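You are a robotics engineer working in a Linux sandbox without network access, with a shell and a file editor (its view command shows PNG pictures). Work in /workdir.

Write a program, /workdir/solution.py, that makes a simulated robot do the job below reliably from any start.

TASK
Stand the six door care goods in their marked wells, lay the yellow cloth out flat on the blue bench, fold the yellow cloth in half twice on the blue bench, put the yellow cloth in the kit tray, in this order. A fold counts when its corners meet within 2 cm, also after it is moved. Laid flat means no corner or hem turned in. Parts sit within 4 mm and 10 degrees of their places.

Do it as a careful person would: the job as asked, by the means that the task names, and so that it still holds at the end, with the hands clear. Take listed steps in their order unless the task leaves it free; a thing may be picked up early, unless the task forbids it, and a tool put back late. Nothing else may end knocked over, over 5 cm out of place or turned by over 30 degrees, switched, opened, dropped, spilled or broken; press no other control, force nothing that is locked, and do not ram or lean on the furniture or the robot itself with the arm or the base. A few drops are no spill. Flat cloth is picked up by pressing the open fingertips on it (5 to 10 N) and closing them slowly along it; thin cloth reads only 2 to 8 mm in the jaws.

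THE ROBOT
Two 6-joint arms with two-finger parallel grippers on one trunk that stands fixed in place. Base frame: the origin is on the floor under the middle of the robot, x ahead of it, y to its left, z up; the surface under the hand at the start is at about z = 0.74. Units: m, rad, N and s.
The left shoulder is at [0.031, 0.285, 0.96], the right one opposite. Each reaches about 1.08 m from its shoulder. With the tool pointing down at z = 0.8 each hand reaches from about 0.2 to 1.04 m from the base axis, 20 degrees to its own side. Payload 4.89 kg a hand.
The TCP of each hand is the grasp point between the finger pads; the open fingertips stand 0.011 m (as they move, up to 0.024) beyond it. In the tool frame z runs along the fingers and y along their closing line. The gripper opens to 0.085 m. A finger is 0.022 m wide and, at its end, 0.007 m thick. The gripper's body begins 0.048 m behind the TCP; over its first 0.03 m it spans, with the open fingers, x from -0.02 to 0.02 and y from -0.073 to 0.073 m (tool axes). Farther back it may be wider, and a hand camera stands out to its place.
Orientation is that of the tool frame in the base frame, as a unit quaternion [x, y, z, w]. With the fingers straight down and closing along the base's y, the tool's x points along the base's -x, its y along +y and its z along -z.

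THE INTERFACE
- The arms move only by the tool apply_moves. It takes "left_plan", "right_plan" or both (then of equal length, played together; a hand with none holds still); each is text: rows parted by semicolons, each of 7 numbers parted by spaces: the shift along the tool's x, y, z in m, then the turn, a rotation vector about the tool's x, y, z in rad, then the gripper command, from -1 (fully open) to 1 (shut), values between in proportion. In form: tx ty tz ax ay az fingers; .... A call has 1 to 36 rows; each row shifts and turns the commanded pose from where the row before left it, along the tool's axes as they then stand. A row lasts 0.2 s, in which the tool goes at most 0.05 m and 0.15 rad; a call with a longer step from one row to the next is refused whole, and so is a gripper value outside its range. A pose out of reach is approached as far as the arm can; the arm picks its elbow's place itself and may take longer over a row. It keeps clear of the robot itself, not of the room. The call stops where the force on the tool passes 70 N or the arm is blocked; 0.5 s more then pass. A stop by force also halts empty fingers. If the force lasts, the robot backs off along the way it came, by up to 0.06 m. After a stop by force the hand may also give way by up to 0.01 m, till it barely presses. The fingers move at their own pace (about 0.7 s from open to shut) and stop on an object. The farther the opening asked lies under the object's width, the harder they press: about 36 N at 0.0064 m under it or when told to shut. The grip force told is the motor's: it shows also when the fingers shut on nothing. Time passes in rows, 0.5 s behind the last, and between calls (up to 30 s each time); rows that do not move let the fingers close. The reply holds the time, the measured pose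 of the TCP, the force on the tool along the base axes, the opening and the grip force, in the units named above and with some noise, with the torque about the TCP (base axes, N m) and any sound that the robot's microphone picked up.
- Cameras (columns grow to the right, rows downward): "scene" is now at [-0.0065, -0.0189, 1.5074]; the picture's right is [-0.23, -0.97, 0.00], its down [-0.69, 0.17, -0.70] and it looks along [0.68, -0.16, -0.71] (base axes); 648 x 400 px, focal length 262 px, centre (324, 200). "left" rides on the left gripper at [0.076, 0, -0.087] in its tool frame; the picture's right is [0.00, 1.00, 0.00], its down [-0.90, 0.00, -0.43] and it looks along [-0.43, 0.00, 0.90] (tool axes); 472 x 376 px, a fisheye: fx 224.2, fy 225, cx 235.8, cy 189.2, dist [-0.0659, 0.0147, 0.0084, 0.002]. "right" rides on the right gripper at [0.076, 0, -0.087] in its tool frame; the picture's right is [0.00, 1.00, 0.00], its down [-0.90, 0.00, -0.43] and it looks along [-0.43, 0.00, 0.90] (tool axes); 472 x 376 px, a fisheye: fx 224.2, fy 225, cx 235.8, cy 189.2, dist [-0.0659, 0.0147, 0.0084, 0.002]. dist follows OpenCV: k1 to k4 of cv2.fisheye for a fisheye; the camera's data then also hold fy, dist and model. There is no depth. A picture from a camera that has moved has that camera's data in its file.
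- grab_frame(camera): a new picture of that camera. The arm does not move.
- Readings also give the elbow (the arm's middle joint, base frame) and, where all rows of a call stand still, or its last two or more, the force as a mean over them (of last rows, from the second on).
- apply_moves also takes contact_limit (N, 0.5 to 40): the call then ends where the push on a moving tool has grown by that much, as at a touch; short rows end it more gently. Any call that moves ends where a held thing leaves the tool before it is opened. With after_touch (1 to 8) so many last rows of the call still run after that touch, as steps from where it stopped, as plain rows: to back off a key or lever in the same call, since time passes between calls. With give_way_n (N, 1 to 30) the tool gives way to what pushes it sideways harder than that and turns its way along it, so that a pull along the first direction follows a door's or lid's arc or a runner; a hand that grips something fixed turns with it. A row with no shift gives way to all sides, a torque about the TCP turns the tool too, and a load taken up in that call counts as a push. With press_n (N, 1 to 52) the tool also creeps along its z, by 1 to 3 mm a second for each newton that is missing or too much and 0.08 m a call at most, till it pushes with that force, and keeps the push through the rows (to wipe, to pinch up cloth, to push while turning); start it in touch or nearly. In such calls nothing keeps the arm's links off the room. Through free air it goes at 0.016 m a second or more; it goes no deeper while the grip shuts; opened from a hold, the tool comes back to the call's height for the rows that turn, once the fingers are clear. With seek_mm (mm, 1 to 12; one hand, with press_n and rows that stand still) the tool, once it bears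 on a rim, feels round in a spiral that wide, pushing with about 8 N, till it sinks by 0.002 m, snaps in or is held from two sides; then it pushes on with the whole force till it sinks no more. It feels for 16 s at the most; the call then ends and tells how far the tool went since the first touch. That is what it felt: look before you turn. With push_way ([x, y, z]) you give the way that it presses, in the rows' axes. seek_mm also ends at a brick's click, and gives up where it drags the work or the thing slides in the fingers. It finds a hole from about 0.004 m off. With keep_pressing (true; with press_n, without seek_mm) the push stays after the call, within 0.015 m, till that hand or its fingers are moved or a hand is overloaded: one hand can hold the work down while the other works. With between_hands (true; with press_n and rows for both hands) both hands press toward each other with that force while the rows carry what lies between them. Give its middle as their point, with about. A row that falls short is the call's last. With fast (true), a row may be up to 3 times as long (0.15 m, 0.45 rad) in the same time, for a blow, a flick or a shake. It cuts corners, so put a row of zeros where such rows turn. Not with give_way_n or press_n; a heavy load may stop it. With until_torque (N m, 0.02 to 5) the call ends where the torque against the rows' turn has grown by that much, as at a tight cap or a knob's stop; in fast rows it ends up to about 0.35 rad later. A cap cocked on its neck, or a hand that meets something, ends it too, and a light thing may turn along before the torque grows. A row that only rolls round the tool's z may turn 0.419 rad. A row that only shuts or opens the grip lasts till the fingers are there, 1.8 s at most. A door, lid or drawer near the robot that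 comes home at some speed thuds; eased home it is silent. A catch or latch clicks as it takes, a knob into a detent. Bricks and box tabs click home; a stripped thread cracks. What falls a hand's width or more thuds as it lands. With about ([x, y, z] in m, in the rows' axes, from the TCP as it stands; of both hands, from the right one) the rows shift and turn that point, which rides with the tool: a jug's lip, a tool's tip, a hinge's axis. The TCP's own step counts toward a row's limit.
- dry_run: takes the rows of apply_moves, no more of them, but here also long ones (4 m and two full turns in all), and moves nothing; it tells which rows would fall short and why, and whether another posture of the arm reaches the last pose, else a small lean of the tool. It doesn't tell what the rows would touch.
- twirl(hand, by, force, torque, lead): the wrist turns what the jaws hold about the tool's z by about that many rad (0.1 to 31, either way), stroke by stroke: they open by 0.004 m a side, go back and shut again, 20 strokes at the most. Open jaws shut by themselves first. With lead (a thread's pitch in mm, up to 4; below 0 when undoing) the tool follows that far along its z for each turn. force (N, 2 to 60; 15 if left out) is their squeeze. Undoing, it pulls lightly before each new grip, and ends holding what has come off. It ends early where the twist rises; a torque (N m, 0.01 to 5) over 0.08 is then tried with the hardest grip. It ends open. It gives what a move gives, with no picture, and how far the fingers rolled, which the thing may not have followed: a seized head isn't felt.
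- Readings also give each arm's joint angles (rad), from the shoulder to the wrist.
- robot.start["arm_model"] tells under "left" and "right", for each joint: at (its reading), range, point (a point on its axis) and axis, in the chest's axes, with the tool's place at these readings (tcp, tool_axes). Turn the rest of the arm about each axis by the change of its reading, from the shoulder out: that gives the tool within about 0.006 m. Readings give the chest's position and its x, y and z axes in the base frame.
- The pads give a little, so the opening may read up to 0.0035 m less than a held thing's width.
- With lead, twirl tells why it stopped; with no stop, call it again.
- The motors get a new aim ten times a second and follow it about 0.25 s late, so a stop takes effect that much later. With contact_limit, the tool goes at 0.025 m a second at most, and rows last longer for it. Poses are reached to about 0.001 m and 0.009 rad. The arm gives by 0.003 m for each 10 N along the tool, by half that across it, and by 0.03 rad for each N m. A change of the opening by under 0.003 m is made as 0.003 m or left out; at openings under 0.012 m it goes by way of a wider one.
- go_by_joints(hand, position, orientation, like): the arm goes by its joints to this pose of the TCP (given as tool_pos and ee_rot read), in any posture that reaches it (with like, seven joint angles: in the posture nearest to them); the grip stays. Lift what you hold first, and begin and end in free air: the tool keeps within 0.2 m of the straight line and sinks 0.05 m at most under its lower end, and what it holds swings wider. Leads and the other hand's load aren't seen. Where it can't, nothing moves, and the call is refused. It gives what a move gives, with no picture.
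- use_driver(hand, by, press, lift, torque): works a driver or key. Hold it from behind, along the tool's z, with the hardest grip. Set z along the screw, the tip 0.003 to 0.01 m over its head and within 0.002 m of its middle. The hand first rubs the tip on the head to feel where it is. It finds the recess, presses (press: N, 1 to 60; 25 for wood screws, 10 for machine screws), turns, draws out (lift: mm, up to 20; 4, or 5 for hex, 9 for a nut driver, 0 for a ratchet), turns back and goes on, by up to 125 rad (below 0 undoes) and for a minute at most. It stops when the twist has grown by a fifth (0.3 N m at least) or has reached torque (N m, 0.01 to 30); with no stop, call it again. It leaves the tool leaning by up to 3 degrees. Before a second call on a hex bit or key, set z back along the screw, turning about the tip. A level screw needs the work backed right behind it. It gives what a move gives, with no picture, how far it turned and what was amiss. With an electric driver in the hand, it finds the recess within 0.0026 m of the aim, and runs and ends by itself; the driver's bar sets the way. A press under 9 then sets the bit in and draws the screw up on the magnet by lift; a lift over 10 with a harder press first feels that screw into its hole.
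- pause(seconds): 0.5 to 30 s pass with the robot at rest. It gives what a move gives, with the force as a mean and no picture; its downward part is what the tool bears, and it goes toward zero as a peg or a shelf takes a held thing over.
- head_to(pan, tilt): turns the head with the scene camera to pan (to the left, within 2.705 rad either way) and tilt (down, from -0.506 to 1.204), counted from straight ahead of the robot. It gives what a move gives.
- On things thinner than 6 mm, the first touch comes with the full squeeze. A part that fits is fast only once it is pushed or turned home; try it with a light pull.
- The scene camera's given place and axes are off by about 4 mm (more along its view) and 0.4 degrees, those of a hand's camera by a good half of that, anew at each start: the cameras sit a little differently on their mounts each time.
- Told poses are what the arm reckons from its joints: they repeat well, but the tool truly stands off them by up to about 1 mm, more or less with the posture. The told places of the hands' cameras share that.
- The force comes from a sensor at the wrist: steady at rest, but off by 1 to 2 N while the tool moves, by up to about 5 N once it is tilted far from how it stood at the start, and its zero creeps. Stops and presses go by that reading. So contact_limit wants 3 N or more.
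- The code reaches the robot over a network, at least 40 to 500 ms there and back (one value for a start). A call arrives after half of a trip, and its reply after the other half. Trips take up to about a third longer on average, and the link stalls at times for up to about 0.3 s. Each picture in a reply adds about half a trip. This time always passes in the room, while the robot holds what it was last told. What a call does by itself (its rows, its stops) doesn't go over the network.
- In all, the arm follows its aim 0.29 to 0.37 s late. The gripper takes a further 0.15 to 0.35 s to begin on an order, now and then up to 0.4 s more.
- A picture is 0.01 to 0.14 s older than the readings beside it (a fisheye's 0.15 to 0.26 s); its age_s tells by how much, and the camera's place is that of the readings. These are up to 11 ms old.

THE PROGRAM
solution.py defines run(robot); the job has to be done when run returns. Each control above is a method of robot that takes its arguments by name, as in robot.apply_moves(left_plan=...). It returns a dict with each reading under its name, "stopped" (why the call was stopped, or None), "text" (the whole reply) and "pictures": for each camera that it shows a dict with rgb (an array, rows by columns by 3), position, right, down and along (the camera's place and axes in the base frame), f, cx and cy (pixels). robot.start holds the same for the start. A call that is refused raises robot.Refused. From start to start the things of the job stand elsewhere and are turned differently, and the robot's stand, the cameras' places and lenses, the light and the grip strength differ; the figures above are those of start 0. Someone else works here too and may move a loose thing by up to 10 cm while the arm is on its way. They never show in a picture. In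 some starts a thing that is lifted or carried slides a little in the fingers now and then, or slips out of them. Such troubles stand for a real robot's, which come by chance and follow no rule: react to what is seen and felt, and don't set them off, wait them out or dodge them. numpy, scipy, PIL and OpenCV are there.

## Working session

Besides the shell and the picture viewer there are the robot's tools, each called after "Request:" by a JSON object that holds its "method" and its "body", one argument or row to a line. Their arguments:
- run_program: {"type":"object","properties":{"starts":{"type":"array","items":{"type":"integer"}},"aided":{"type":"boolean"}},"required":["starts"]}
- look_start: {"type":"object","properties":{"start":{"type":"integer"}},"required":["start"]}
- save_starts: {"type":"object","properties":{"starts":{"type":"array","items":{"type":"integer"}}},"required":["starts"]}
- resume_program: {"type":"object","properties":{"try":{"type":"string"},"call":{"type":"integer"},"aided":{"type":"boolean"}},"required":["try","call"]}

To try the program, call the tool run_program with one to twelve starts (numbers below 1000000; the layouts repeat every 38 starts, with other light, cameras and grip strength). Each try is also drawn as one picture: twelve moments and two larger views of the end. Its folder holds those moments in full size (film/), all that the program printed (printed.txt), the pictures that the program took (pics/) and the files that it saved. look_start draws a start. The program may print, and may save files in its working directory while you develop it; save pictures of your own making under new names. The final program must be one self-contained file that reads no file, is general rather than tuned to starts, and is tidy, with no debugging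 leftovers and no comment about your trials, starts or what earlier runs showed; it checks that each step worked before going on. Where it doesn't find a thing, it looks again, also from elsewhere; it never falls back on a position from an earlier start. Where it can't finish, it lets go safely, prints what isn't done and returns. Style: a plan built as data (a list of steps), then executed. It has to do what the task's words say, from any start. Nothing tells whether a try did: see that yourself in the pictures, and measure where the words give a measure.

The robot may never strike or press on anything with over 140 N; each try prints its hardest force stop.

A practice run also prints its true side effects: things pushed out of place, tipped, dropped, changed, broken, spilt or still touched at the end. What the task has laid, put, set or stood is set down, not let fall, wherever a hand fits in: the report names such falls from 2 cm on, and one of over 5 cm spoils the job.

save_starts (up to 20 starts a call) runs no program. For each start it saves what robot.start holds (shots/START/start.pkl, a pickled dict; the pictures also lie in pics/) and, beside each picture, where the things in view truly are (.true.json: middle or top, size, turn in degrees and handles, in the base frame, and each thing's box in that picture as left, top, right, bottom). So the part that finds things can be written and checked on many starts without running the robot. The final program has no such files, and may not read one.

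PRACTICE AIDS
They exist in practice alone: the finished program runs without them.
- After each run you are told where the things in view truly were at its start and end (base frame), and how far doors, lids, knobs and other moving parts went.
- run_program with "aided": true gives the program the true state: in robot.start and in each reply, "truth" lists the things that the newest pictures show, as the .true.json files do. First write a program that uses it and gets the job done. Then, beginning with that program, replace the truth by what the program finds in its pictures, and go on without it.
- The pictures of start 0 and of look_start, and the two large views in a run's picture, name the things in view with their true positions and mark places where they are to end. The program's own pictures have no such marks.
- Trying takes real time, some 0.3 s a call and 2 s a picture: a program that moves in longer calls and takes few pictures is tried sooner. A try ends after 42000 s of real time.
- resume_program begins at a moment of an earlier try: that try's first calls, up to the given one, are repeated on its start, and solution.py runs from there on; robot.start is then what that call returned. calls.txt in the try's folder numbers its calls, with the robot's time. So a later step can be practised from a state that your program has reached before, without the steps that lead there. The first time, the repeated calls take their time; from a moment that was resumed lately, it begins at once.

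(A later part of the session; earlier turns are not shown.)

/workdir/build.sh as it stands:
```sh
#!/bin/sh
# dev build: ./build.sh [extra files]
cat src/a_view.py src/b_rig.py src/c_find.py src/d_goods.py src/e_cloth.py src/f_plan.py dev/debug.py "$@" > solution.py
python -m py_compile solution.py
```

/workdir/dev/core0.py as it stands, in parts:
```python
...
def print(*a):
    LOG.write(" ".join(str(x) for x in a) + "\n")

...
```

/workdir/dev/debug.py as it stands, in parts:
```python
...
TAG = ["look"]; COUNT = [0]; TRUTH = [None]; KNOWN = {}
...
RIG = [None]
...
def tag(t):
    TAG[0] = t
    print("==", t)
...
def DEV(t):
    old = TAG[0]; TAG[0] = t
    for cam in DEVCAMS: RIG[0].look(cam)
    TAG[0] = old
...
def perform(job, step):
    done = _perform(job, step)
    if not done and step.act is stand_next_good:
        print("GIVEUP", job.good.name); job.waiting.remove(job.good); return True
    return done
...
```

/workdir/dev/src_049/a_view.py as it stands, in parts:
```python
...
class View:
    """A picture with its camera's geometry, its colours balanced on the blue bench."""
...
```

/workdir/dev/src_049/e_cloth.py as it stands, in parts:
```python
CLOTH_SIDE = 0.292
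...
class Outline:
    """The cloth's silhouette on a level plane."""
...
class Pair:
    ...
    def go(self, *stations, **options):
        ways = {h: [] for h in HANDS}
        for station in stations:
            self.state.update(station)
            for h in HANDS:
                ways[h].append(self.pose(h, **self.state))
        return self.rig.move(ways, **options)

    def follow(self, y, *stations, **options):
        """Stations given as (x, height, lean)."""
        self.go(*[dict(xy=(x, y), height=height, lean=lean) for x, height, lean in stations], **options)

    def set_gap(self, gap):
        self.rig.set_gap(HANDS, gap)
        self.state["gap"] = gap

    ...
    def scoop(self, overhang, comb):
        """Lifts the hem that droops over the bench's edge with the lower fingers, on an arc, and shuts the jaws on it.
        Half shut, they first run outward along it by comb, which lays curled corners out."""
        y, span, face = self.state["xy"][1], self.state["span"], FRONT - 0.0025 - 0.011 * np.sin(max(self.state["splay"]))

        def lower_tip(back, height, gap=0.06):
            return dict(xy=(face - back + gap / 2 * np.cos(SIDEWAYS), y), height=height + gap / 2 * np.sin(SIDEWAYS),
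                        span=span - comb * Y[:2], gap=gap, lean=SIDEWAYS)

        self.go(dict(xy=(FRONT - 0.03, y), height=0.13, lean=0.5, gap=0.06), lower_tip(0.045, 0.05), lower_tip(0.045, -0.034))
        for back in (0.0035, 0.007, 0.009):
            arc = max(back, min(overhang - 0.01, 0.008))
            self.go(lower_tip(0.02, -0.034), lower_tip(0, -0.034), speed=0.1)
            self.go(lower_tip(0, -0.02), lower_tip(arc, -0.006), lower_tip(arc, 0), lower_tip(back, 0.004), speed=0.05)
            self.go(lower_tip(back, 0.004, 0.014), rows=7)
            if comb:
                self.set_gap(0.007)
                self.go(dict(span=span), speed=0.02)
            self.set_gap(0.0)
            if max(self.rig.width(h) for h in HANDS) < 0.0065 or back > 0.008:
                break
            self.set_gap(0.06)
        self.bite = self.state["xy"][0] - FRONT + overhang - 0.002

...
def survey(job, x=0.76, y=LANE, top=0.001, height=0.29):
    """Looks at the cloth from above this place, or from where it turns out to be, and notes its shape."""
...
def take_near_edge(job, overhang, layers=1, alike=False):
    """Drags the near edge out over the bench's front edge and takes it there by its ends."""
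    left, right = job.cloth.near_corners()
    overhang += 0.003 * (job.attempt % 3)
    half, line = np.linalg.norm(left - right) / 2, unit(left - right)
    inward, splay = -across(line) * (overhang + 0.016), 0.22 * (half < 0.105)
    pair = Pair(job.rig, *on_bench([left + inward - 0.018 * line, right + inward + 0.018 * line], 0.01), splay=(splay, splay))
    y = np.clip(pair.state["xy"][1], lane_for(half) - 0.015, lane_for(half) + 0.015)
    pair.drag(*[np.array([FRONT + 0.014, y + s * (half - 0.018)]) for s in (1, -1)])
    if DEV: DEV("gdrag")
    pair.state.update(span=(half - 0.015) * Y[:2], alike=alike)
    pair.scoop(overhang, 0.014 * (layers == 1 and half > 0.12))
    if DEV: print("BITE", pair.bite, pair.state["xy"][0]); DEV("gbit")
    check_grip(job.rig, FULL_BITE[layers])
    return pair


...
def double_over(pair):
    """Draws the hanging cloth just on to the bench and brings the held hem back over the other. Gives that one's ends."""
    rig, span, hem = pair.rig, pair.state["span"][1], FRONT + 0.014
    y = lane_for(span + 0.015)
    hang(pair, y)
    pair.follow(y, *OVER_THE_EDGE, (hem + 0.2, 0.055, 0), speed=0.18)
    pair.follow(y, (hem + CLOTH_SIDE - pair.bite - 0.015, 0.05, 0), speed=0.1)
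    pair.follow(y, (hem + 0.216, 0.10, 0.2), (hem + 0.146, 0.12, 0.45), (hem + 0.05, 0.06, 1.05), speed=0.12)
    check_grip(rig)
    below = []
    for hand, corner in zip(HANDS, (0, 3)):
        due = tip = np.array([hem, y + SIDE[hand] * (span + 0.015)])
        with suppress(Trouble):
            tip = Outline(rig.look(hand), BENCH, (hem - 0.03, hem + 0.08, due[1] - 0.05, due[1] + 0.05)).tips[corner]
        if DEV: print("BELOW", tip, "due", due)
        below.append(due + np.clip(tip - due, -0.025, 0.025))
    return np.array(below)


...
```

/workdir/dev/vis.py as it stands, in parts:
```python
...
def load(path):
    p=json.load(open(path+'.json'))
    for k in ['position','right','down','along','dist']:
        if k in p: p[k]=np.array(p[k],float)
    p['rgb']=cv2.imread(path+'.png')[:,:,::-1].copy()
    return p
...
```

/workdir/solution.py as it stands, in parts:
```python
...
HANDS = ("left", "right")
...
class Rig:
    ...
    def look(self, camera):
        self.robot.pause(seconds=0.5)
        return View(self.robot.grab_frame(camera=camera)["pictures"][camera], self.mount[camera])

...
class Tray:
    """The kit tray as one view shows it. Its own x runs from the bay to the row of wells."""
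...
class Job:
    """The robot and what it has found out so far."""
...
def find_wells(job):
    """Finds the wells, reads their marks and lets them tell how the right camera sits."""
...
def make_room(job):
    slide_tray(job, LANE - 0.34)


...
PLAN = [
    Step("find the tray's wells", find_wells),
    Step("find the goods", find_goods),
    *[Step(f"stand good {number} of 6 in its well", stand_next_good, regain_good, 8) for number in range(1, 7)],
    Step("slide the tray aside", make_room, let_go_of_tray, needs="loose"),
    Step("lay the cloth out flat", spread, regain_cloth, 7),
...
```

```bash
cd /workdir; export OMP_NUM_THREADS=1; python dev/scoop.py 033 | grep gf1; cat > dev/f1.py <<'E'
# f1.py RUN... : first fold from the program's own pictures: lower hem's offset from the hands, and the outline afterwards
import sys,glob,json,numpy as np,cv2
sys.path.insert(0,'/workdir'); import solution as S
def V(f):
    p=json.load(open(f)); p['rgb']=cv2.imread(f[:-4]+'png')[...,::-1]; return S.View(p),p
hem=.604
for run in sys.argv[1:]:
  for d in sorted(glob.glob(f'/workdir/runs/{run}_start*'),key=lambda d:int(d.split('start')[-1])):
    fs=sorted([f for f in glob.glob(d+'/pics/*.json') if 'true' not in f and 'scene' not in f],key=lambda f:int(f.split('/')[-1].split('_')[0]))
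    P=[json.load(open(f)) for f in fs]
    for i,p in enumerate(P[:-2]):
        if fs[i].endswith('left.json') and abs(p['position'][2]-.855)<.006 and abs(p['position'][0]-.558)<.01 and p['position'][1]-P[i+1]['position'][1]>.38:
            mid=(p['position'][1]+P[i+1]['position'][1])/2
            try:
                t=[S.Outline(V(fs[i+j])[0],.74,(hem-.03,hem+.08,mid+sg*.146-.05,mid+sg*.146+.05)).tips[k] for j,k,sg in((0,0,1),(1,3,-1))]
                o=S.Outline(V(fs[i+2])[0],.743,least=.08)
            except S.Trouble as e: print(d,e); continue
            print(run,d.split('start')[-1],'lower dy %3.0f'%(1000*((t[0][1]+t[1][1])/2-mid)),'dx L %3.0f R %3.0f'%(1000*(t[0][0]-hem),1000*(t[1][0]-hem)),'| len',(o.lengths*1000).round().astype(int),'blunt',(o.blunt*1000).round().astype(int)[[0,3]],'near-far %3.0f'%(1000*(o.lengths[3]-o.lengths[1])))
E
python dev/f1.py 035 044 045 049
```

```text
033 44 gf1 L bench z  0 diag   0 | drag x -16 z -11 | jaws x 12 y 13 z -5 w 16 | gap 4
033 44 gf1 R bench z  7 diag  -9 | drag x -15 z   3 | jaws x 15 y 14 z -7 w 16 | gap 8
033 48 gf1 L bench z  0 diag  -3 | drag x -13 z -12 | jaws x 12 y 16 z -5 w 16 | gap 3
033 48 gf1 R bench z  0 diag  -4 | drag x -15 z -12 | jaws x 10 y 10 z -4 w 16 | gap 4
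033 50 gf1 L bench z  0 diag   4 | drag x -16 z  -5 | jaws x 11 y 12 z -5 w 16 | gap 4
033 50 gf1 R bench z  0 diag   2 | drag x -15 z  -9 | jaws x 11 y 18 z -5 w 16 | gap 5
033 51 gf1 L bench z  0 diag   0 | drag x -10 z -13 | jaws x 12 y 10 z -6 w 15 | gap 3
033 51 gf1 R bench z 11 diag  -7 | drag x -19 z  -3 | jaws x 13 y 16 z -6 w 15 | gap 8
033 52 gf1 L bench z  0 diag   1 | drag x -13 z -12 | jaws x 12 y 14 z -6 w 18 | gap 1
033 52 gf1 R bench z  4 diag  -6 | drag x -16 z  -2 | jaws x 15 y 14 z -6 w 18 | gap 5
033 53 gf1 L bench z  3 diag   3 | drag x -16 z   0 | jaws x 13 y 17 z -5 w 16 | gap 3
033 53 gf1 R bench z  0 diag  -2 | drag x -10 z -12 | jaws x 11 y 12 z -5 w 16 | gap 3
033 65 gf1 L bench z  0 diag   0 | drag x -10 z -13 | jaws x 13 y 10 z -6 w 16 | gap 2
033 65 gf1 R bench z  2 diag  -5 | drag x -19 z  -2 | jaws x 12 y 16 z -6 w 16 | gap 5
033 66 gf1 L bench z  0 diag   1 | drag x  -6 z -13 | jaws x 13 y  9 z -5 w 16 | gap 3
033 66 gf1 R bench z  0 diag  -3 | drag x -16 z  -3 | jaws x 14 y 16 z -6 w 16 | gap 4
033 70 gf1 L bench z  0 diag  -2 | drag x  -9 z  -8 | jaws x 19 y 16 z -8 w 15 | gap 5
033 70 gf1 R bench z  0 diag   3 | drag x -16 z  -7 | jaws x 12 y 16 z -6 w 15 | gap 1
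033 71 gf1 L bench z  0 diag   2 | drag x -14 z -13 | jaws x 10 y 14 z -5 w 17 | gap 2
033 71 gf1 R bench z  2 diag  -7 | drag x -13 z  -6 | jaws x 14 y 13 z -7 w 17 | gap 7
033 74 gf1 L bench z  0 diag  -2 | drag x -14 z  -8 | jaws x 14 y  9 z -6 w 15 | gap 5
033 74 gf1 R bench z  0 diag  -4 | drag x -15 z  -4 | jaws x 14 y 14 z -7 w 15 | gap 6
033 75 gf1 L bench z  0 diag  -1 | drag x -13 z -15 | jaws x  9 y 12 z -4 w 15 | gap 5
033 75 gf1 R bench z  0 diag   4 | drag x  -8 z -15 | jaws x 10 y 16 z -4 w 15 | gap 3
044 112 lower dy  -1 dx L  -5 R  -3 | len [146 297 146 294] blunt [3 2] near-far  -2
044 113 lower dy  -5 dx L  -4 R   1 | len [143 290 144 291] blunt [3 2] near-far   2
044 114 lower dy  -2 dx L   2 R  -2 | len [146 294 144 292] blunt [4 0] near-far  -2
044 115 lower dy   4 dx L   0 R   3 | len [145 298 146 292] blunt [3 0] near-far  -6
044 116 lower dy   0 dx L   2 R  -2 | len [148 297 143 297] blunt [3 1] near-far   0
044 117 lower dy  -1 dx L  -4 R  -5 | len [147 301 147 297] blunt [1 3] near-far  -4
044 118 lower dy  -7 dx L  -1 R  -1 | len [144 295 146 292] blunt [5 1] near-far  -3
044 119 lower dy   5 dx L   3 R   1 | len [144 292 147 299] blunt [2 7] near-far   7
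044 120 lower dy  -3 dx L   0 R  -8 | len [147 298 146 296] blunt [0 1] near-far  -2
044 121 lower dy  -2 dx L  -3 R  -8 | len [146 297 147 297] blunt [3 3] near-far   1
044 122 lower dy  -0 dx L   2 R  -5 | len [145 295 146 296] blunt [2 2] near-far   1
044 123 lower dy   2 dx L  -1 R  -8 | len [145 296 147 296] blunt [1 1] near-far  -0
045 125 lower dy -11 dx L   0 R   5 | len [148 300 146 296] blunt [2 0] near-far  -5
045 126 lower dy -10 dx L  -7 R  11 | len [147 300 148 294] blunt [1 1] near-far  -5
045 127 lower dy  -2 dx L   4 R  -3 | len [146 295 146 295] blunt [2 2] near-far  -0
045 128 lower dy   6 dx L   1 R  -3 | len [144 295 148 298] blunt [7 2] near-far   3
045 129 lower dy   2 dx L  -6 R  -9 | len [146 295 144 295] blunt [4 2] near-far  -0
045 130 lower dy   2 dx L  -3 R  -1 | len [145 292 145 292] blunt [4 5] near-far  -0
045 131 lower dy   1 dx L   2 R   2 | len [145 291 142 291] blunt [4 1] near-far  -0
045 132 lower dy  -3 dx L  -5 R  -5 | len [145 294 145 294] blunt [3 2] near-far   0
045 133 lower dy -11 dx L  -5 R  -2 | len [144 296 144 290] blunt [1 1] near-far  -6
045 135 lower dy   2 dx L  -2 R  -1 | len [146 297 146 296] blunt [3 1] near-far  -1
045 137 lower dy   3 dx L  -1 R  -7 | len [148 298 146 297] blunt [3 1] near-far  -2
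049 134 lower dy  10 dx L  10 R   9 | len [143 296 150 302] blunt [ 4 15] near-far   6
049 136 lower dy   2 dx L   4 R   4 | len [144 292 145 290] blunt [1 2] near-far  -1
049 138 lower dy  -3 dx L   3 R   2 | len [144 293 144 290] blunt [2 1] near-far  -3
049 139 lower dy  -3 dx L  -4 R  -5 | len [146 297 146 297] blunt [1 1] near-far  -0
049 140 lower dy  -1 dx L  -2 R  -3 | len [146 298 146 297] blunt [1 1] near-far  -2
049 141 lower dy  11 dx L   5 R   5 | len [144 294 149 304] blunt [ 1 16] near-far  10
049 141 lower dy   1 dx L  -1 R  -1 | len [147 296 145 296] blunt [1 2] near-far  -0
049 142 lower dy  -3 dx L   1 R  -2 | len [144 297 147 296] blunt [2 2] near-far  -1
049 143 lower dy   7 dx L   5 R   3 | len [146 297 150 302] blunt [ 7 11] near-far   5
049 144 lower dy -11 dx L  -9 R  -7 | len [146 297 144 296] blunt [4 1] near-far  -1
049 145 lower dy   1 dx L  -8 R  -6 | len [147 301 149 299] blunt [2 1] near-far  -2
049 146 lower dy  -1 dx L   0 R   1 | len [145 293 145 293] blunt [5 1] near-far  -1
049 147 lower dy  -3 dx L   0 R  -4 | len [147 300 147 297] blunt [3 1] near-far  -3
```

```bash
cd /workdir; cat dev/exp31.py; cat dev/mounts.py; cat dev/zoom.py; sed -n 1,92p src/a_view.py; cat runs/049_start134/pics/374_right.json | head -c 600
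```

```text
def stow_test(robot):
    job = Job(robot); rig = job.rig
    rig.mount["right"] = np.array([-0.00055, 0.00057, 0.00262, 0.00132, -0.00262, -0.00344])
    job.tray = Tray.__new__(Tray); job.tray.middle, job.tray.turn = np.array([0.795, -0.43]), 0.0
    job.home = -0.23
    tag("quarter"); survey(job, 0.61, LANE + 0.04, top=0.004, height=0.2)
    for step in PLAN[-2:]:
        print("STEP", step.name, perform(job, step), job.shape)


def run(robot):
    try:
        stow_test(robot); print("END t", RIG[0].now["t"])
    except Exception:
        print(traceback.format_exc())
# mounts.py RUN START: the right camera's mount as the program found it
import sys,glob,json,numpy as np,cv2
sys.path.insert(0,'/workdir/dev'); from ld import source
S=type('S',(),source('a_view','b_rig','c_find'))
fs=sorted(glob.glob(f'/workdir/runs/{sys.argv[1]}_start{sys.argv[2]}/pics/*_right.json'),key=lambda f:int(f.split('/')[-1].split('_')[0]))
fs=[f for f in fs if not f.split('/')[-1].startswith('000')][:4]; views=[]
for f in fs:
    p=json.load(open(f)); p['rgb']=cv2.imread(f[:-4]+'png')[...,::-1]; views.append(S.View(p))
tray=S.Tray(views[0])
si=[(v,k,S.find_well(v,g,tray.point(*w))) for k,(g,w) in enumerate(zip(S.GOODS,S.Tray.WELLS)) for v in views]
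si=[s for s in si if s[2] is not None]
print(len(si),S.fit_mount(si).round(5).tolist(),tray.middle)
# zoom.py corner half per files : crops round the true corner -> pics/m.png
import sys,pickle,cv2,numpy as np
sys.path.insert(0,'/workdir/dev'); from vis import project
k,h,per=map(int,sys.argv[1:4]); ims=[]
for f in sys.argv[4:]:
    p=pickle.load(open(f,'rb')); c=[t for t in p['truth'] if t['name']=='yellow cloth']
    if not c: continue
    for q in ('position','right','down','along','dist'): p[q]=np.array(p[q])
    u,v=project(p,np.array(c[0]['own_corners'][k])); S=420
    M=np.array([[S/2/h,0,S/2-u*S/2/h],[0,S/2/h,S/2-v*S/2/h]])
    im=cv2.warpAffine(p['rgb'][...,:3][...,::-1].copy(),M,(S,S),flags=cv2.INTER_CUBIC); cv2.circle(im,(S//2,S//2),3,(0,0,255),1)
    cv2.putText(im,f.split('/')[-1][:22],(3,14),0,.5,(255,255,255),1); ims.append(im)
while len(ims)%per: ims.append(0*ims[0])
cv2.imwrite('/workdir/pics/m.png',np.vstack([np.hstack(ims[i:i+per]) for i in range(0,len(ims),per)]))
"""Packs the door care kit: six goods into their wells, then the cloth, spread, folded twice and laid in the tray."""
from contextlib import suppress
from dataclasses import dataclass

import cv2
import numpy as np
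from scipy import ndimage, optimize
from scipy.spatial.transform import Rotation as Rot

HANDS = ("left", "right")
SIDE = {"left": 1, "right": -1}
OTHER = {"left": "right", "right": "left"}
X, Y, Z = np.eye(3)
OPEN = 0.085
BENCH = 0.74
FRONT = 0.59
BENCH_COLOUR = np.array([115.0, 135.0, 170.0])


class Trouble(Exception):
    """A step did not do what it should."""


def unit(v):
    return np.asarray(v, float) / np.linalg.norm(v, axis=-1, keepdims=True)


def dot(a, b):
    return np.sum(a * b, -1, keepdims=True)


def at(xy, z=0.0):
    return np.array([xy[0], xy[1], z], float)


def across(v):
    """The level direction a quarter turn to the left of v."""
    return np.array([-v[1], v[0]])


def heading(angle):
    return np.array([np.cos(angle), np.sin(angle)])


class View:
    """A picture with its camera's geometry, its colours balanced on the blue bench."""

    def __init__(self, pic, mount=np.zeros(6)):
        self.rgb = np.ascontiguousarray(pic["rgb"][..., :3]).astype(np.float32)
        self.told = np.array(pic["position"], float), np.array([pic["right"], pic["down"], pic["along"]], float)
        self.origin, self.axes = self.mounted(mount)
        self.focal = np.array([pic["f"], pic.get("fy", pic["f"])], float)
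        self.centre = np.array([pic["cx"], pic["cy"]], float)
        self.dist = None if pic.get("dist") is None else np.array(pic["dist"], float)
        blurred = cv2.GaussianBlur(self.rgb, (0, 0), 0.8)
        self.pale_yellow = np.float32((blurred[..., :2].min(-1) > 243) & (blurred[..., 2] < 243))     # where red and green are clipped
        bench = self.sample(grid(0.62, 1.06, -0.62, 0.46, BENCH, 0.005)).reshape(-1, 3)
        bench = bench[(bench[:, 2] > 1.08 * bench[:, 0]) & (bench[:, 2] > 60)]
        if len(bench) > 50:
            usual, glare = np.median(bench, 0), np.clip((self.rgb - 225) / 30, 0, 1)
            self.rgb *= np.float32(BENCH_COLOUR / usual if usual[2] < 245 else 0.75)
            self.rgb += glare * (self.rgb.max(-1, keepdims=True) - self.rgb)

    def mounted(self, mount):
        """The camera's place and axes where it sits off its told ones by this shift and turn."""
        origin, axes = self.told
        return origin + mount[:3] @ axes, Rot.from_rotvec(mount[3:]).as_matrix() @ axes

    def pixels(self, points):
        q = (np.asarray(points, float) - self.origin) @ self.axes.T
        if self.dist is None:
            return self.centre + self.focal * q[..., :2] / np.maximum(q[..., 2:], 1e-6)
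        r = np.linalg.norm(q[..., :2], axis=-1, keepdims=True) + 1e-12
        angle = np.arctan2(r, q[..., 2:])
        return self.centre + self.focal * q[..., :2] / r * angle * np.polyval([*self.dist[::-1], 1], angle ** 2)

    def shows(self, points):
        """Which points lie in the picture, clear of its round border and of the gripper."""
        u, v = np.moveaxis(self.pixels(points) - self.centre, -1, 0)
        return (v > 12 - self.centre[1]) & (np.hypot(u, v) < 215) & (v < np.where(abs(u) < 60, 110, 25))

    def sample(self, points, image=None):
        """The picture's colours at an array of points (two or more leading axes)."""
        uv = self.pixels(points).astype(np.float32)
        flat = uv.reshape(len(uv), -1, 2)
        found = cv2.remap(self.rgb if image is None else image, flat[..., 0], flat[..., 1], cv2.INTER_LINEAR)
        return found.reshape(uv.shape[:-1] + found.shape[2:])


def grid(x0, x1, y0, y1, z, step):
    gx, gy = np.meshgrid(np.arange(x0, x1, step), np.arange(y0, y1, step), indexing="ij")
    return np.stack([gx, gy, np.full_like(gx, z)], -1)
{"position": [0.5996, -0.2734, 0.9561], "right": [-0.9999, 0.0106, -0.004], "down": [0.0079, 0.9022, 0.4312], "along": [0.0082, 0.4312, -0.9022], "f": 224.2, "cx": 235.8, "cy": 189.2, "fy": 225.0, "dist": [-0.0659, 0.0147, 0.0084, 0.002], "model": "fisheye", "age_s": 0.261}
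```

```bash
cd /workdir; export OMP_NUM_THREADS=1; grep grab_frame runs/049_start134/calls.txt | tail -16 | tr '\n' ';'; echo; ls runs/049_start134/pics | grep png | tail -16 | tr '\n' ' '; echo; tail -3 runs/049_start134/calls.txt; head -3 runs/049_start134/calls.txt; python dev/mounts.py 049 134
```

```text
270 530.8 s grab_frame;279 550.1 s grab_frame;300 601.2 s grab_frame;320 644.7 s grab_frame;323 649.2 s grab_frame;325 651.0 s grab_frame;343 691.5 s grab_frame;345 693.3 s grab_frame;354 709.7 s grab_frame;374 763.7 s grab_frame;390 800.2 s grab_frame;392 802.0 s grab_frame;401 819.1 s grab_frame;404 824.5 s grab_frame;413 842.7 s grab_frame;435 891.8 s grab_frame;
315_right.png 325_right.png 347_right.png 368_right.png 372_left.png 374_right.png 393_left.png 395_right.png 404_right.png 425_right.png 442_left.png 444_right.png 454_right.png 457_right.png 466_right.png 489_right.png 
433 890.2 s apply_moves
434 891.5 s pause
435 891.8 s grab_frame
1 1.8 s apply_moves
2 3.1 s pause
3 3.5 s grab_frame
24 [0.00057, -0.00326, -0.00042, 0.0034, -0.00069, 0.00287] [ 0.796 -0.33 ]
```

```bash
cd /workdir; export OMP_NUM_THREADS=1; python - <<'E'
p='/workdir/src/e_cloth.py'; s=open(p).read()
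old="""            self.go(lower_tip(back, 0.004, 0.014), rows=7)
            if comb:
                self.set_gap(0.007)
                self.go(dict(span=span), speed=0.02)
"""
new="""            if DEV: PEEK("gup")
            self.go(lower_tip(back, 0.004, 0.014), rows=7)
            if comb:
                self.set_gap(0.007)
                if DEV: PEEK("ghalf")
                self.go(dict(span=span), speed=0.02)
                if DEV: PEEK("gcomb")
"""
assert old in s
s=s.replace(old,new).replace('DEV("gbit")','DEV("gbit"); PEEK("gshut")')
open(p,'w').write(s)
E
cat >> dev/debug.py <<'E'
def PEEK(t):
    if TAG[0] == "gf1":
        old = TAG[0]; TAG[0] = t
        for cam in HANDS: RIG[0].look(cam)
        TAG[0] = old
E
cat > dev/exp32.py <<'E'


def fold_test(robot):
    job = Job(robot); rig = job.rig
    if robot.start["t"] > 1:
        rig.mount["right"] = np.array([0.00057, -0.00326, -0.00042, 0.0034, -0.00069, 0.00287])
        job.tray = Tray.__new__(Tray); job.tray.middle, job.tray.turn = np.array([0.795, -0.43]), 0.0
        job.home = -0.33
        tag("flat"); survey(job)
    else:
        tag("wells"); find_wells(job); make_room(job)
        if not perform(job, PLAN[9]): return
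    print("STEP", perform(job, PLAN[10]), job.shape)


def run(robot):
    try:
        fold_test(robot); print("END t", RIG[0].now["t"])
    except Exception:
        print(traceback.format_exc())
E
./build.sh dev/exp32.py; python -c "
import solution as S; print(S.PLAN[9].name,S.PLAN[10].name)"; rm -f log.txt
```

```text
lay the cloth out flat fold the cloth in half
```

Request:
{"method": "resume_program", "body": {
  "try": "049_start134",
  "call": 325,
  "aided": true
}}

```text
start 134: the program ran to its end; ended at 737 s after 52 calls; force stops 0; side effects: none; picture: runs/050_start134/film.png
truly, at the start (base frame, m): white wax stick middle [0.742, 0.336, 0.767], turned 145.0 degrees; beige wax stick middle [0.63, 0.332, 0.767], turned 95.0 degrees; red wax stick middle [0.677, 0.357, 0.767], turned -67.0 degrees; brown wax stick middle [0.816, 0.381, 0.767], turned 94.0 degrees; door oil bottle middle [0.804, 0.081, 0.78], turned 44.0 degrees; green wax tin middle [0.719, 0.1, 0.757], turned -37.0 degrees; yellow cloth middle [0.864, -0.058, 0.756], its own corners [[0.804, 0.007, 0.741], [0.757, -0.053, 0.752], [0.95, -0.097, 0.741], [0.949, 0.017, 0.741]], 29% lying open; blue bench top [0.84, -0.08, 0.74], turned -90.0 degrees; kit tray top [0.762, -0.33, 0.746], turned -90.0 degrees; kit tray middle [0.795, -0.33, 0.755], turned -90.0 degrees; care kit leaflet middle [0.969, 0.304, 0.873], turned -90.0 degrees
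truly, at the end (base frame, m): white wax stick middle [0.9, -0.334, 0.773], turned 147.0 degrees; beige wax stick middle [0.9, -0.365, 0.773], turned 103.0 degrees; red wax stick middle [0.9, -0.396, 0.773], turned -64.0 degrees; brown wax stick middle [0.9, -0.427, 0.773], turned 103.0 degrees; door oil bottle middle [0.9, -0.465, 0.786], turned 45.0 degrees; green wax tin middle [0.901, -0.511, 0.763], turned 28.0 degrees; yellow cloth middle [0.678, -0.077, 0.741], its own corners [[0.62, 0.071, 0.748], [0.592, -0.212, 0.741], [0.595, -0.221, 0.741], [0.621, 0.072, 0.741]], 52% lying open; blue bench top [0.84, -0.08, 0.74], turned -90.0 degrees; kit tray top [0.762, -0.429, 0.746], turned -90.0 degrees; care kit leaflet middle [0.969, 0.304, 0.873], turned -90.0 degrees
```

```bash
cd /workdir; grep -v "^THING" runs/050_start134/log.txt | cut -c1-230; ls runs/050_start134/*.pkl | tr '\n' ' '
```

```text
== flat
  t=653.5 l [0.6003 0.1799 0.9601] e0.3 w=0.0483 g=0.1 F=[-0.6, -0.5, 0.6] r [ 0.7605 -0.0902  1.0298] e0.6 w=0.0851 g=0.1 F=[0.0, -0.7, -0.2]   (2s)
CLOTH flat [[0.599, 0.061, 0.741], [0.599, -0.235, 0.741], [0.894, -0.239, 0.741], [0.895, 0.055, 0.741]] 0.745 0.99
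OUTLINE area 1.013 len [0.2948 0.2925 0.2926 0.2915] blunt [0.0038 0.0028 0.0007 0.0012] waves [0.0009 0.0026 0.0013 0.0022] corners [[0.6, 0.06], [0.895, 0.056], [0.892, -0.236], [0.6, -0.231]]
== fold
== gf1
  t=658.8 l [0.6355 0.0405 0.7942] e1.0 w=0.0000 g=26.8 F=[-0.6, -0.1, 0.4] r [ 0.6325 -0.2146  0.7936] e0.4 w=0.0000 g=26.5 F=[0.7, -0.3, 0.5]   (3s)
  t=660.3 l [0.6347 0.0415 0.7663] e0.4 w=0.0000 g=26.5 F=[-1.4, 0.0, 0.8] r [ 0.6322 -0.2146  0.7657] e0.4 w=0.0000 g=27.0 F=[0.6, -0.4, 0.5]   (3s)
  t=661.9 l [0.6348 0.0416 0.7652] e1.1 w=0.0000 g=26.3 F=[-1.8, 0.3, 5.4] r [ 0.6325 -0.2144  0.7649] e0.9 w=0.0000 g=26.4 F=[-0.2, -0.7, 4.8] {'press_n': 4, 'push_way': [-0.001, -0.007, 1.0]}  (6s)
  t=663.4 l [0.6048 0.0415 0.7651] e1.0 w=0.0000 g=26.6 F=[0.8, -0.3, 4.3] r [ 0.6048 -0.2143  0.765 ] e0.8 w=0.0000 g=26.7 F=[1.6, -0.7, 4.0] {'press_n': 4, 'push_way': [-0.001, -0.007, 1.0]}  (8s)
  t=664.9 l [0.6032 0.0419 0.8128] e1.5 w=0.0000 g=27.3 F=[-0.7, 0.0, 0.2] r [ 0.6035 -0.2141  0.8123] e1.8 w=0.0000 g=26.7 F=[0.4, -0.3, -0.3]   (5s)
CLOTH gdrag [[0.582, 0.06, 0.724], [0.58, -0.235, 0.727], [0.868, -0.236, 0.741], [0.865, 0.058, 0.741]] 0.746 0.96
  t=670.1 l [0.5385 0.0303 0.7407] e0.2 w=0.0607 g=0.0 F=[-3.3, -0.5, 1.0] r [ 0.538  -0.2046  0.7412] e1.2 w=0.0605 g=0.0 F=[-0.6, -1.8, -0.5]   (2s)
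  t=671.9 l [0.583  0.0306 0.7412] e0.6 w=0.0607 g=0.1 F=[-3.0, 0.0, 0.7] r [ 0.584  -0.204   0.7407] e0.8 w=0.0605 g=0.0 F=[-0.5, -1.9, -0.9]   (1s)
  t=674.2 l [0.5798 0.03   0.7782] e0.7 w=0.0607 g=0.1 F=[-2.9, 0.2, 1.0] r [ 0.5797 -0.2031  0.7782] e0.7 w=0.0605 g=0.1 F=[-0.6, -1.4, -1.2]   (4s)
CLOTH gup [[0.58, 0.058, 0.746], [0.577, -0.233, 0.751], [0.868, -0.236, 0.741], [0.865, 0.058, 0.741]] 0.759 0.97
CLOTH gup [[0.58, 0.058, 0.746], [0.577, -0.233, 0.751], [0.868, -0.236, 0.741], [0.865, 0.058, 0.741]] 0.759 0.97
  t=680.4 l [0.5653 0.0306 0.7603] e0.3 w=0.0136 g=0.2 F=[-2.7, -0.4, 1.0] r [ 0.5656 -0.2037  0.7602] e0.4 w=0.0140 g=0.0 F=[0.0, -1.8, -0.6]   (8s)
  t=686.7 l [0.5654 0.0309 0.7604] e0.3 w=0.0071 g=0.1 F=[-2.9, -0.3, 0.8] r [ 0.5656 -0.2037  0.7601] e0.1 w=0.0080 g=0.0 F=[0.0, -1.7, -0.5]   (15s)
CLOTH ghalf [[0.574, 0.052, 0.756], [0.573, -0.225, 0.753], [0.867, -0.236, 0.741], [0.865, 0.058, 0.741]] 0.756 0.97
CLOTH ghalf [[0.574, 0.052, 0.756], [0.573, -0.225, 0.753], [0.867, -0.236, 0.741], [0.865, 0.058, 0.741]] 0.756 0.97
  t=692.3 l [0.5656 0.0445 0.7604] e0.6 w=0.0071 g=0.0 F=[-2.8, -0.8, 0.7] r [ 0.5648 -0.2177  0.7603] e0.3 w=0.0080 g=0.1 F=[-0.1, -1.2, -0.9]   (5s)
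CLOTH gcomb [[0.575, 0.057, 0.753], [0.572, -0.224, 0.756], [0.866, -0.236, 0.741], [0.865, 0.058, 0.741]] 0.756 0.97
CLOTH gcomb [[0.575, 0.057, 0.753], [0.572, -0.224, 0.756], [0.866, -0.236, 0.741], [0.865, 0.058, 0.741]] 0.756 0.97
  t=698.1 l [0.5655 0.0444 0.7602] e0.2 w=0.0016 g=26.3 F=[-2.7, -0.8, 0.3] r [ 0.5648 -0.2177  0.7603] e0.0 w=0.0016 g=35.6 F=[-0.1, -1.1, -0.8]   (6s)
BITE 0.011859412086189224 0.5868594120861892
CLOTH gbit [[0.576, 0.057, 0.756], [0.572, -0.224, 0.757], [0.866, -0.236, 0.741], [0.865, 0.058, 0.741]] 0.757 0.97
CLOTH gshut [[0.576, 0.057, 0.756], [0.572, -0.224, 0.757], [0.866, -0.236, 0.741], [0.865, 0.058, 0.741]] 0.757 0.97
CLOTH gshut [[0.576, 0.057, 0.756], [0.572, -0.224, 0.757], [0.866, -0.236, 0.741], [0.865, 0.058, 0.741]] 0.757 0.97
  t=706.5 l [0.7009 0.0423 1.0933] e1.7 w=0.0016 g=26.4 F=[-0.5, -0.5, 0.0] r [ 0.6998 -0.2216  1.0948] e1.0 w=0.0016 g=36.0 F=[0.6, -0.3, -0.1]   (14s)
  t=711.0 l [0.8036 0.0404 0.8185] e0.9 w=0.0016 g=26.3 F=[-0.9, -0.4, 0.3] r [ 0.8021 -0.2197  0.8181] e2.5 w=0.0016 g=35.7 F=[0.2, -0.2, 0.1]   (21s)
  t=712.9 l [0.8696 0.0402 0.8144] e1.0 w=0.0016 g=26.1 F=[-1.1, -0.5, 0.1] r [ 0.8693 -0.2212  0.8139] e0.3 w=0.0016 g=35.3 F=[0.3, -0.3, 0.0]   (7s)
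  t=716.9 l [0.6334 0.0408 0.8126] e0.7 w=0.0016 g=26.8 F=[-3.1, -0.5, 0.6] r [ 0.6335 -0.2202  0.8134] e1.7 w=0.0016 g=35.8 F=[0.0, -1.3, -0.8]   (18s)
CLOTH gf1 [[0.644, 0.053, 0.806], [0.641, -0.226, 0.809], [0.597, -0.222, 0.741], [0.622, 0.072, 0.741]] 0.809 0.51
BELOW [0.626 0.071] due [0.604 0.056]
CLOTH gf1 [[0.644, 0.053, 0.806], [0.641, -0.226, 0.809], [0.597, -0.222, 0.741], [0.622, 0.072, 0.741]] 0.809 0.51
BELOW [ 0.599 -0.221] due [ 0.604 -0.236]
  t=722.6 l [0.612  0.0574 0.772 ] e0.2 w=0.0016 g=26.5 F=[-3.0, -0.2, 0.4] r [ 0.5881 -0.2036  0.7712] e0.7 w=0.0016 g=35.9 F=[-0.1, -1.8, -0.4]   (10s)
  t=724.5 l [0.6121 0.0574 0.772 ] e0.1 w=0.0115 g=0.1 F=[-3.0, -0.1, 0.3] r [ 0.5881 -0.2036  0.7712] e0.0 w=0.0115 g=0.1 F=[-0.1, -1.8, -0.4]   (6s)
  t=726.3 l [0.5676 0.0615 0.7949] e0.3 w=0.0115 g=0.1 F=[-2.3, -0.2, 0.0] r [ 0.544  -0.1995  0.7941] e0.3 w=0.0115 g=0.1 F=[0.1, -1.7, -1.1]   (5s)
  t=728.4 l [0.5677 0.0616 0.795 ] e0.2 w=0.0407 g=0.1 F=[-2.3, -0.2, 0.1] r [ 0.5439 -0.1994  0.7942] e0.2 w=0.0405 g=0.1 F=[0.3, -1.8, -1.0]   (1s)
  t=730.0 l [0.5679 0.0617 0.8447] e0.4 w=0.0407 g=0.0 F=[-2.7, -0.3, 0.7] r [ 0.5437 -0.1992  0.8441] e0.3 w=0.0405 g=0.0 F=[0.0, -1.8, -1.1]   (1s)
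  t=732.9 l [0.5996 0.05   0.9415] e0.4 w=0.0405 g=0.0 F=[-0.2, -0.4, 0.5] r [ 0.6002 -0.2298  0.9423] e0.8 w=0.0405 g=0.1 F=[0.4, -0.4, -0.5]   (2s)
== fold1
  t=735.4 l [0.5997 0.1792 0.9603] e0.9 w=0.0508 g=0.2 F=[-0.8, -0.2, 0.1] r [ 0.6594 -0.0897  1.0294] e0.9 w=0.0851 g=0.1 F=[0.3, -0.6, -0.2]   (2s)
CLOTH fold1 [[0.62, 0.071, 0.748], [0.592, -0.212, 0.741], [0.595, -0.221, 0.741], [0.621, 0.072, 0.741]] 0.753 0.52
OUTLINE area 0.507 len [0.1461 0.295  0.1458 0.2931] blunt [0.0003 0.0043 0.0032 0.0031] waves [0.0012 0.002  0.001  0.0024] corners [[0.624, 0.073], [0.77, 0.062], [0.74, -0.231], [0.595, -0.219]]
STEP True wide
END t 735.4
runs/050_start134/d001_flat_right.pkl runs/050_start134/d002_gdrag_right.pkl runs/050_start134/d003_gup_left.pkl runs/050_start134/d004_gup_right.pkl runs/050_start134/d005_ghalf_left.pkl runs/050_start134/d006_ghalf_right.pkl runs/050_start134/d007_gcomb_left.pkl runs/050_start134/d008_gcomb_right.pkl runs/050_start134/d009_gbit_right.pkl runs/050_start134/d010_gshut_left.pkl runs/050_start134/d011_gshut_right.pkl runs/050_start134/d012_gf1_left.pkl runs/050_start134/d013_gf1_right.pkl runs/050_start134/d014_fold1_right.pkl 
```

```bash
cd /workdir; export OMP_NUM_THREADS=1; R=runs/050_start134; python - <<'E'
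import pickle,glob,cv2,numpy as np
ims=[]
for side in ('left','right'):
    row=[]
    for f in sorted(glob.glob(f'/workdir/runs/050_start134/d0*_{side}.pkl')):
        if not any(t in f for t in ('gup','ghalf','gcomb','gshut')): continue
        im=pickle.load(open(f,'rb'))['rgb'][...,:3][...,::-1][130:376,126:346]
        im=cv2.resize(im,None,fx=1.8,fy=1.8,interpolation=cv2.INTER_CUBIC); cv2.putText(im,f.split('/')[-1][5:-4],(3,14),0,.5,(0,0,255),1); row.append(im)
    ims.append(np.hstack(row))
cv2.imwrite('pics/m.png',np.vstack(ims))
E
```

```text
(no output)
```

View /workdir/pics/m.png

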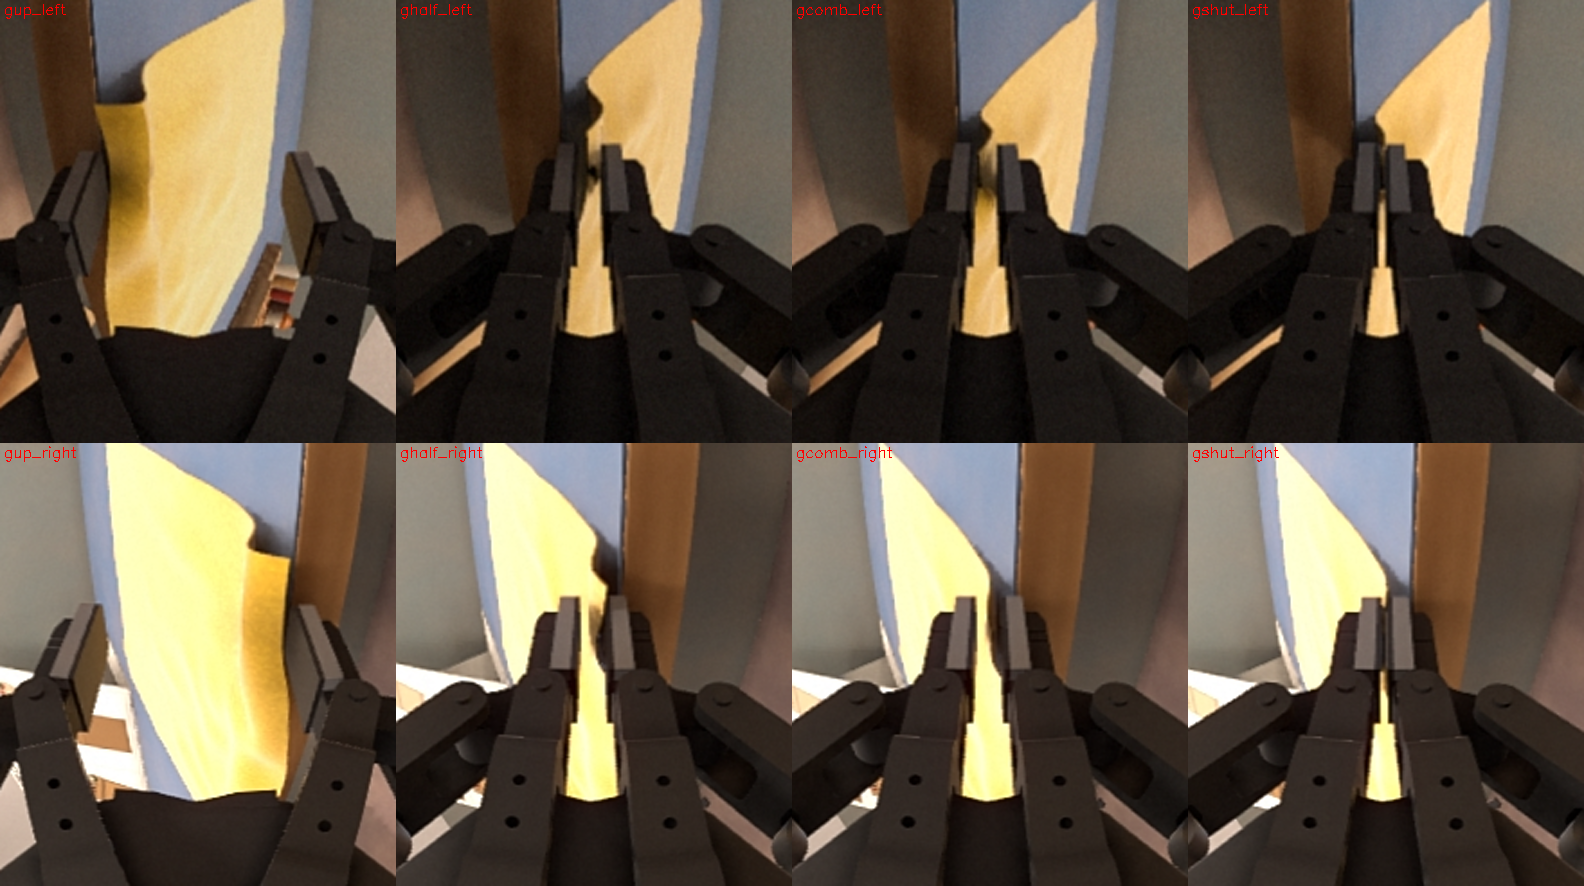

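```bash
cd /workdir; export OMP_NUM_THREADS=1; python - <<'E'
p='/workdir/src/e_cloth.py'; s=open(p).read()
s=s.replace('''                if DEV: PEEK("ghalf")\n''','').replace('''                if DEV: PEEK("gcomb")\n''','').replace('DEV("gbit"); PEEK("gshut")','DEV("gbit")')
old="""    pair.follow(y, (hem + CLOTH_SIDE - pair.bite - 0.015, 0.05, 0), speed=0.1)
"""
assert old in s
s=s.replace(old,old+'    if DEV: PEEK("gfar")\n')
open(p,'w').write(s)
E
./build.sh dev/exp32.py; python - <<'E'
import json,glob
ok=[]
for s in range(38):
    T=[t for f in glob.glob(f'/workdir/shots/{s}/pics/*.true.json') for t in (lambda j:j if isinstance(j,list) else j.get('things',j))(json.load(open(f)))]
    ys=[t['centre'][1] for t in T if 'centre' in t and any(w in t['name'] for w in('stick','tin','bottle'))]
    ok.append((s,round(min(ys),2)))
print(ok)
E
```

```text
[(0, 0.11), (1, 0.1), (2, 0.17), (3, 0.06), (4, 0.27), (5, 0.21), (6, 0.14), (7, 0.11), (8, 0.16), (9, 0.07), (10, 0.16), (11, 0.12), (12, 0.14), (13, 0.17), (14, 0.12), (15, 0.09), (16, 0.11), (17, 0.05), (18, 0.18), (19, 0.11), (20, 0.08), (21, 0.14), (22, 0.04), (23, 0.23), (24, 0.07), (25, 0.1), (26, 0.13), (27, 0.15), (28, 0.16), (29, 0.14), (30, 0.13), (31, 0.14), (32, 0.11), (33, 0.12), (34, 0.2), (35, 0.07), (36, 0.23), (37, 0.14)]
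```

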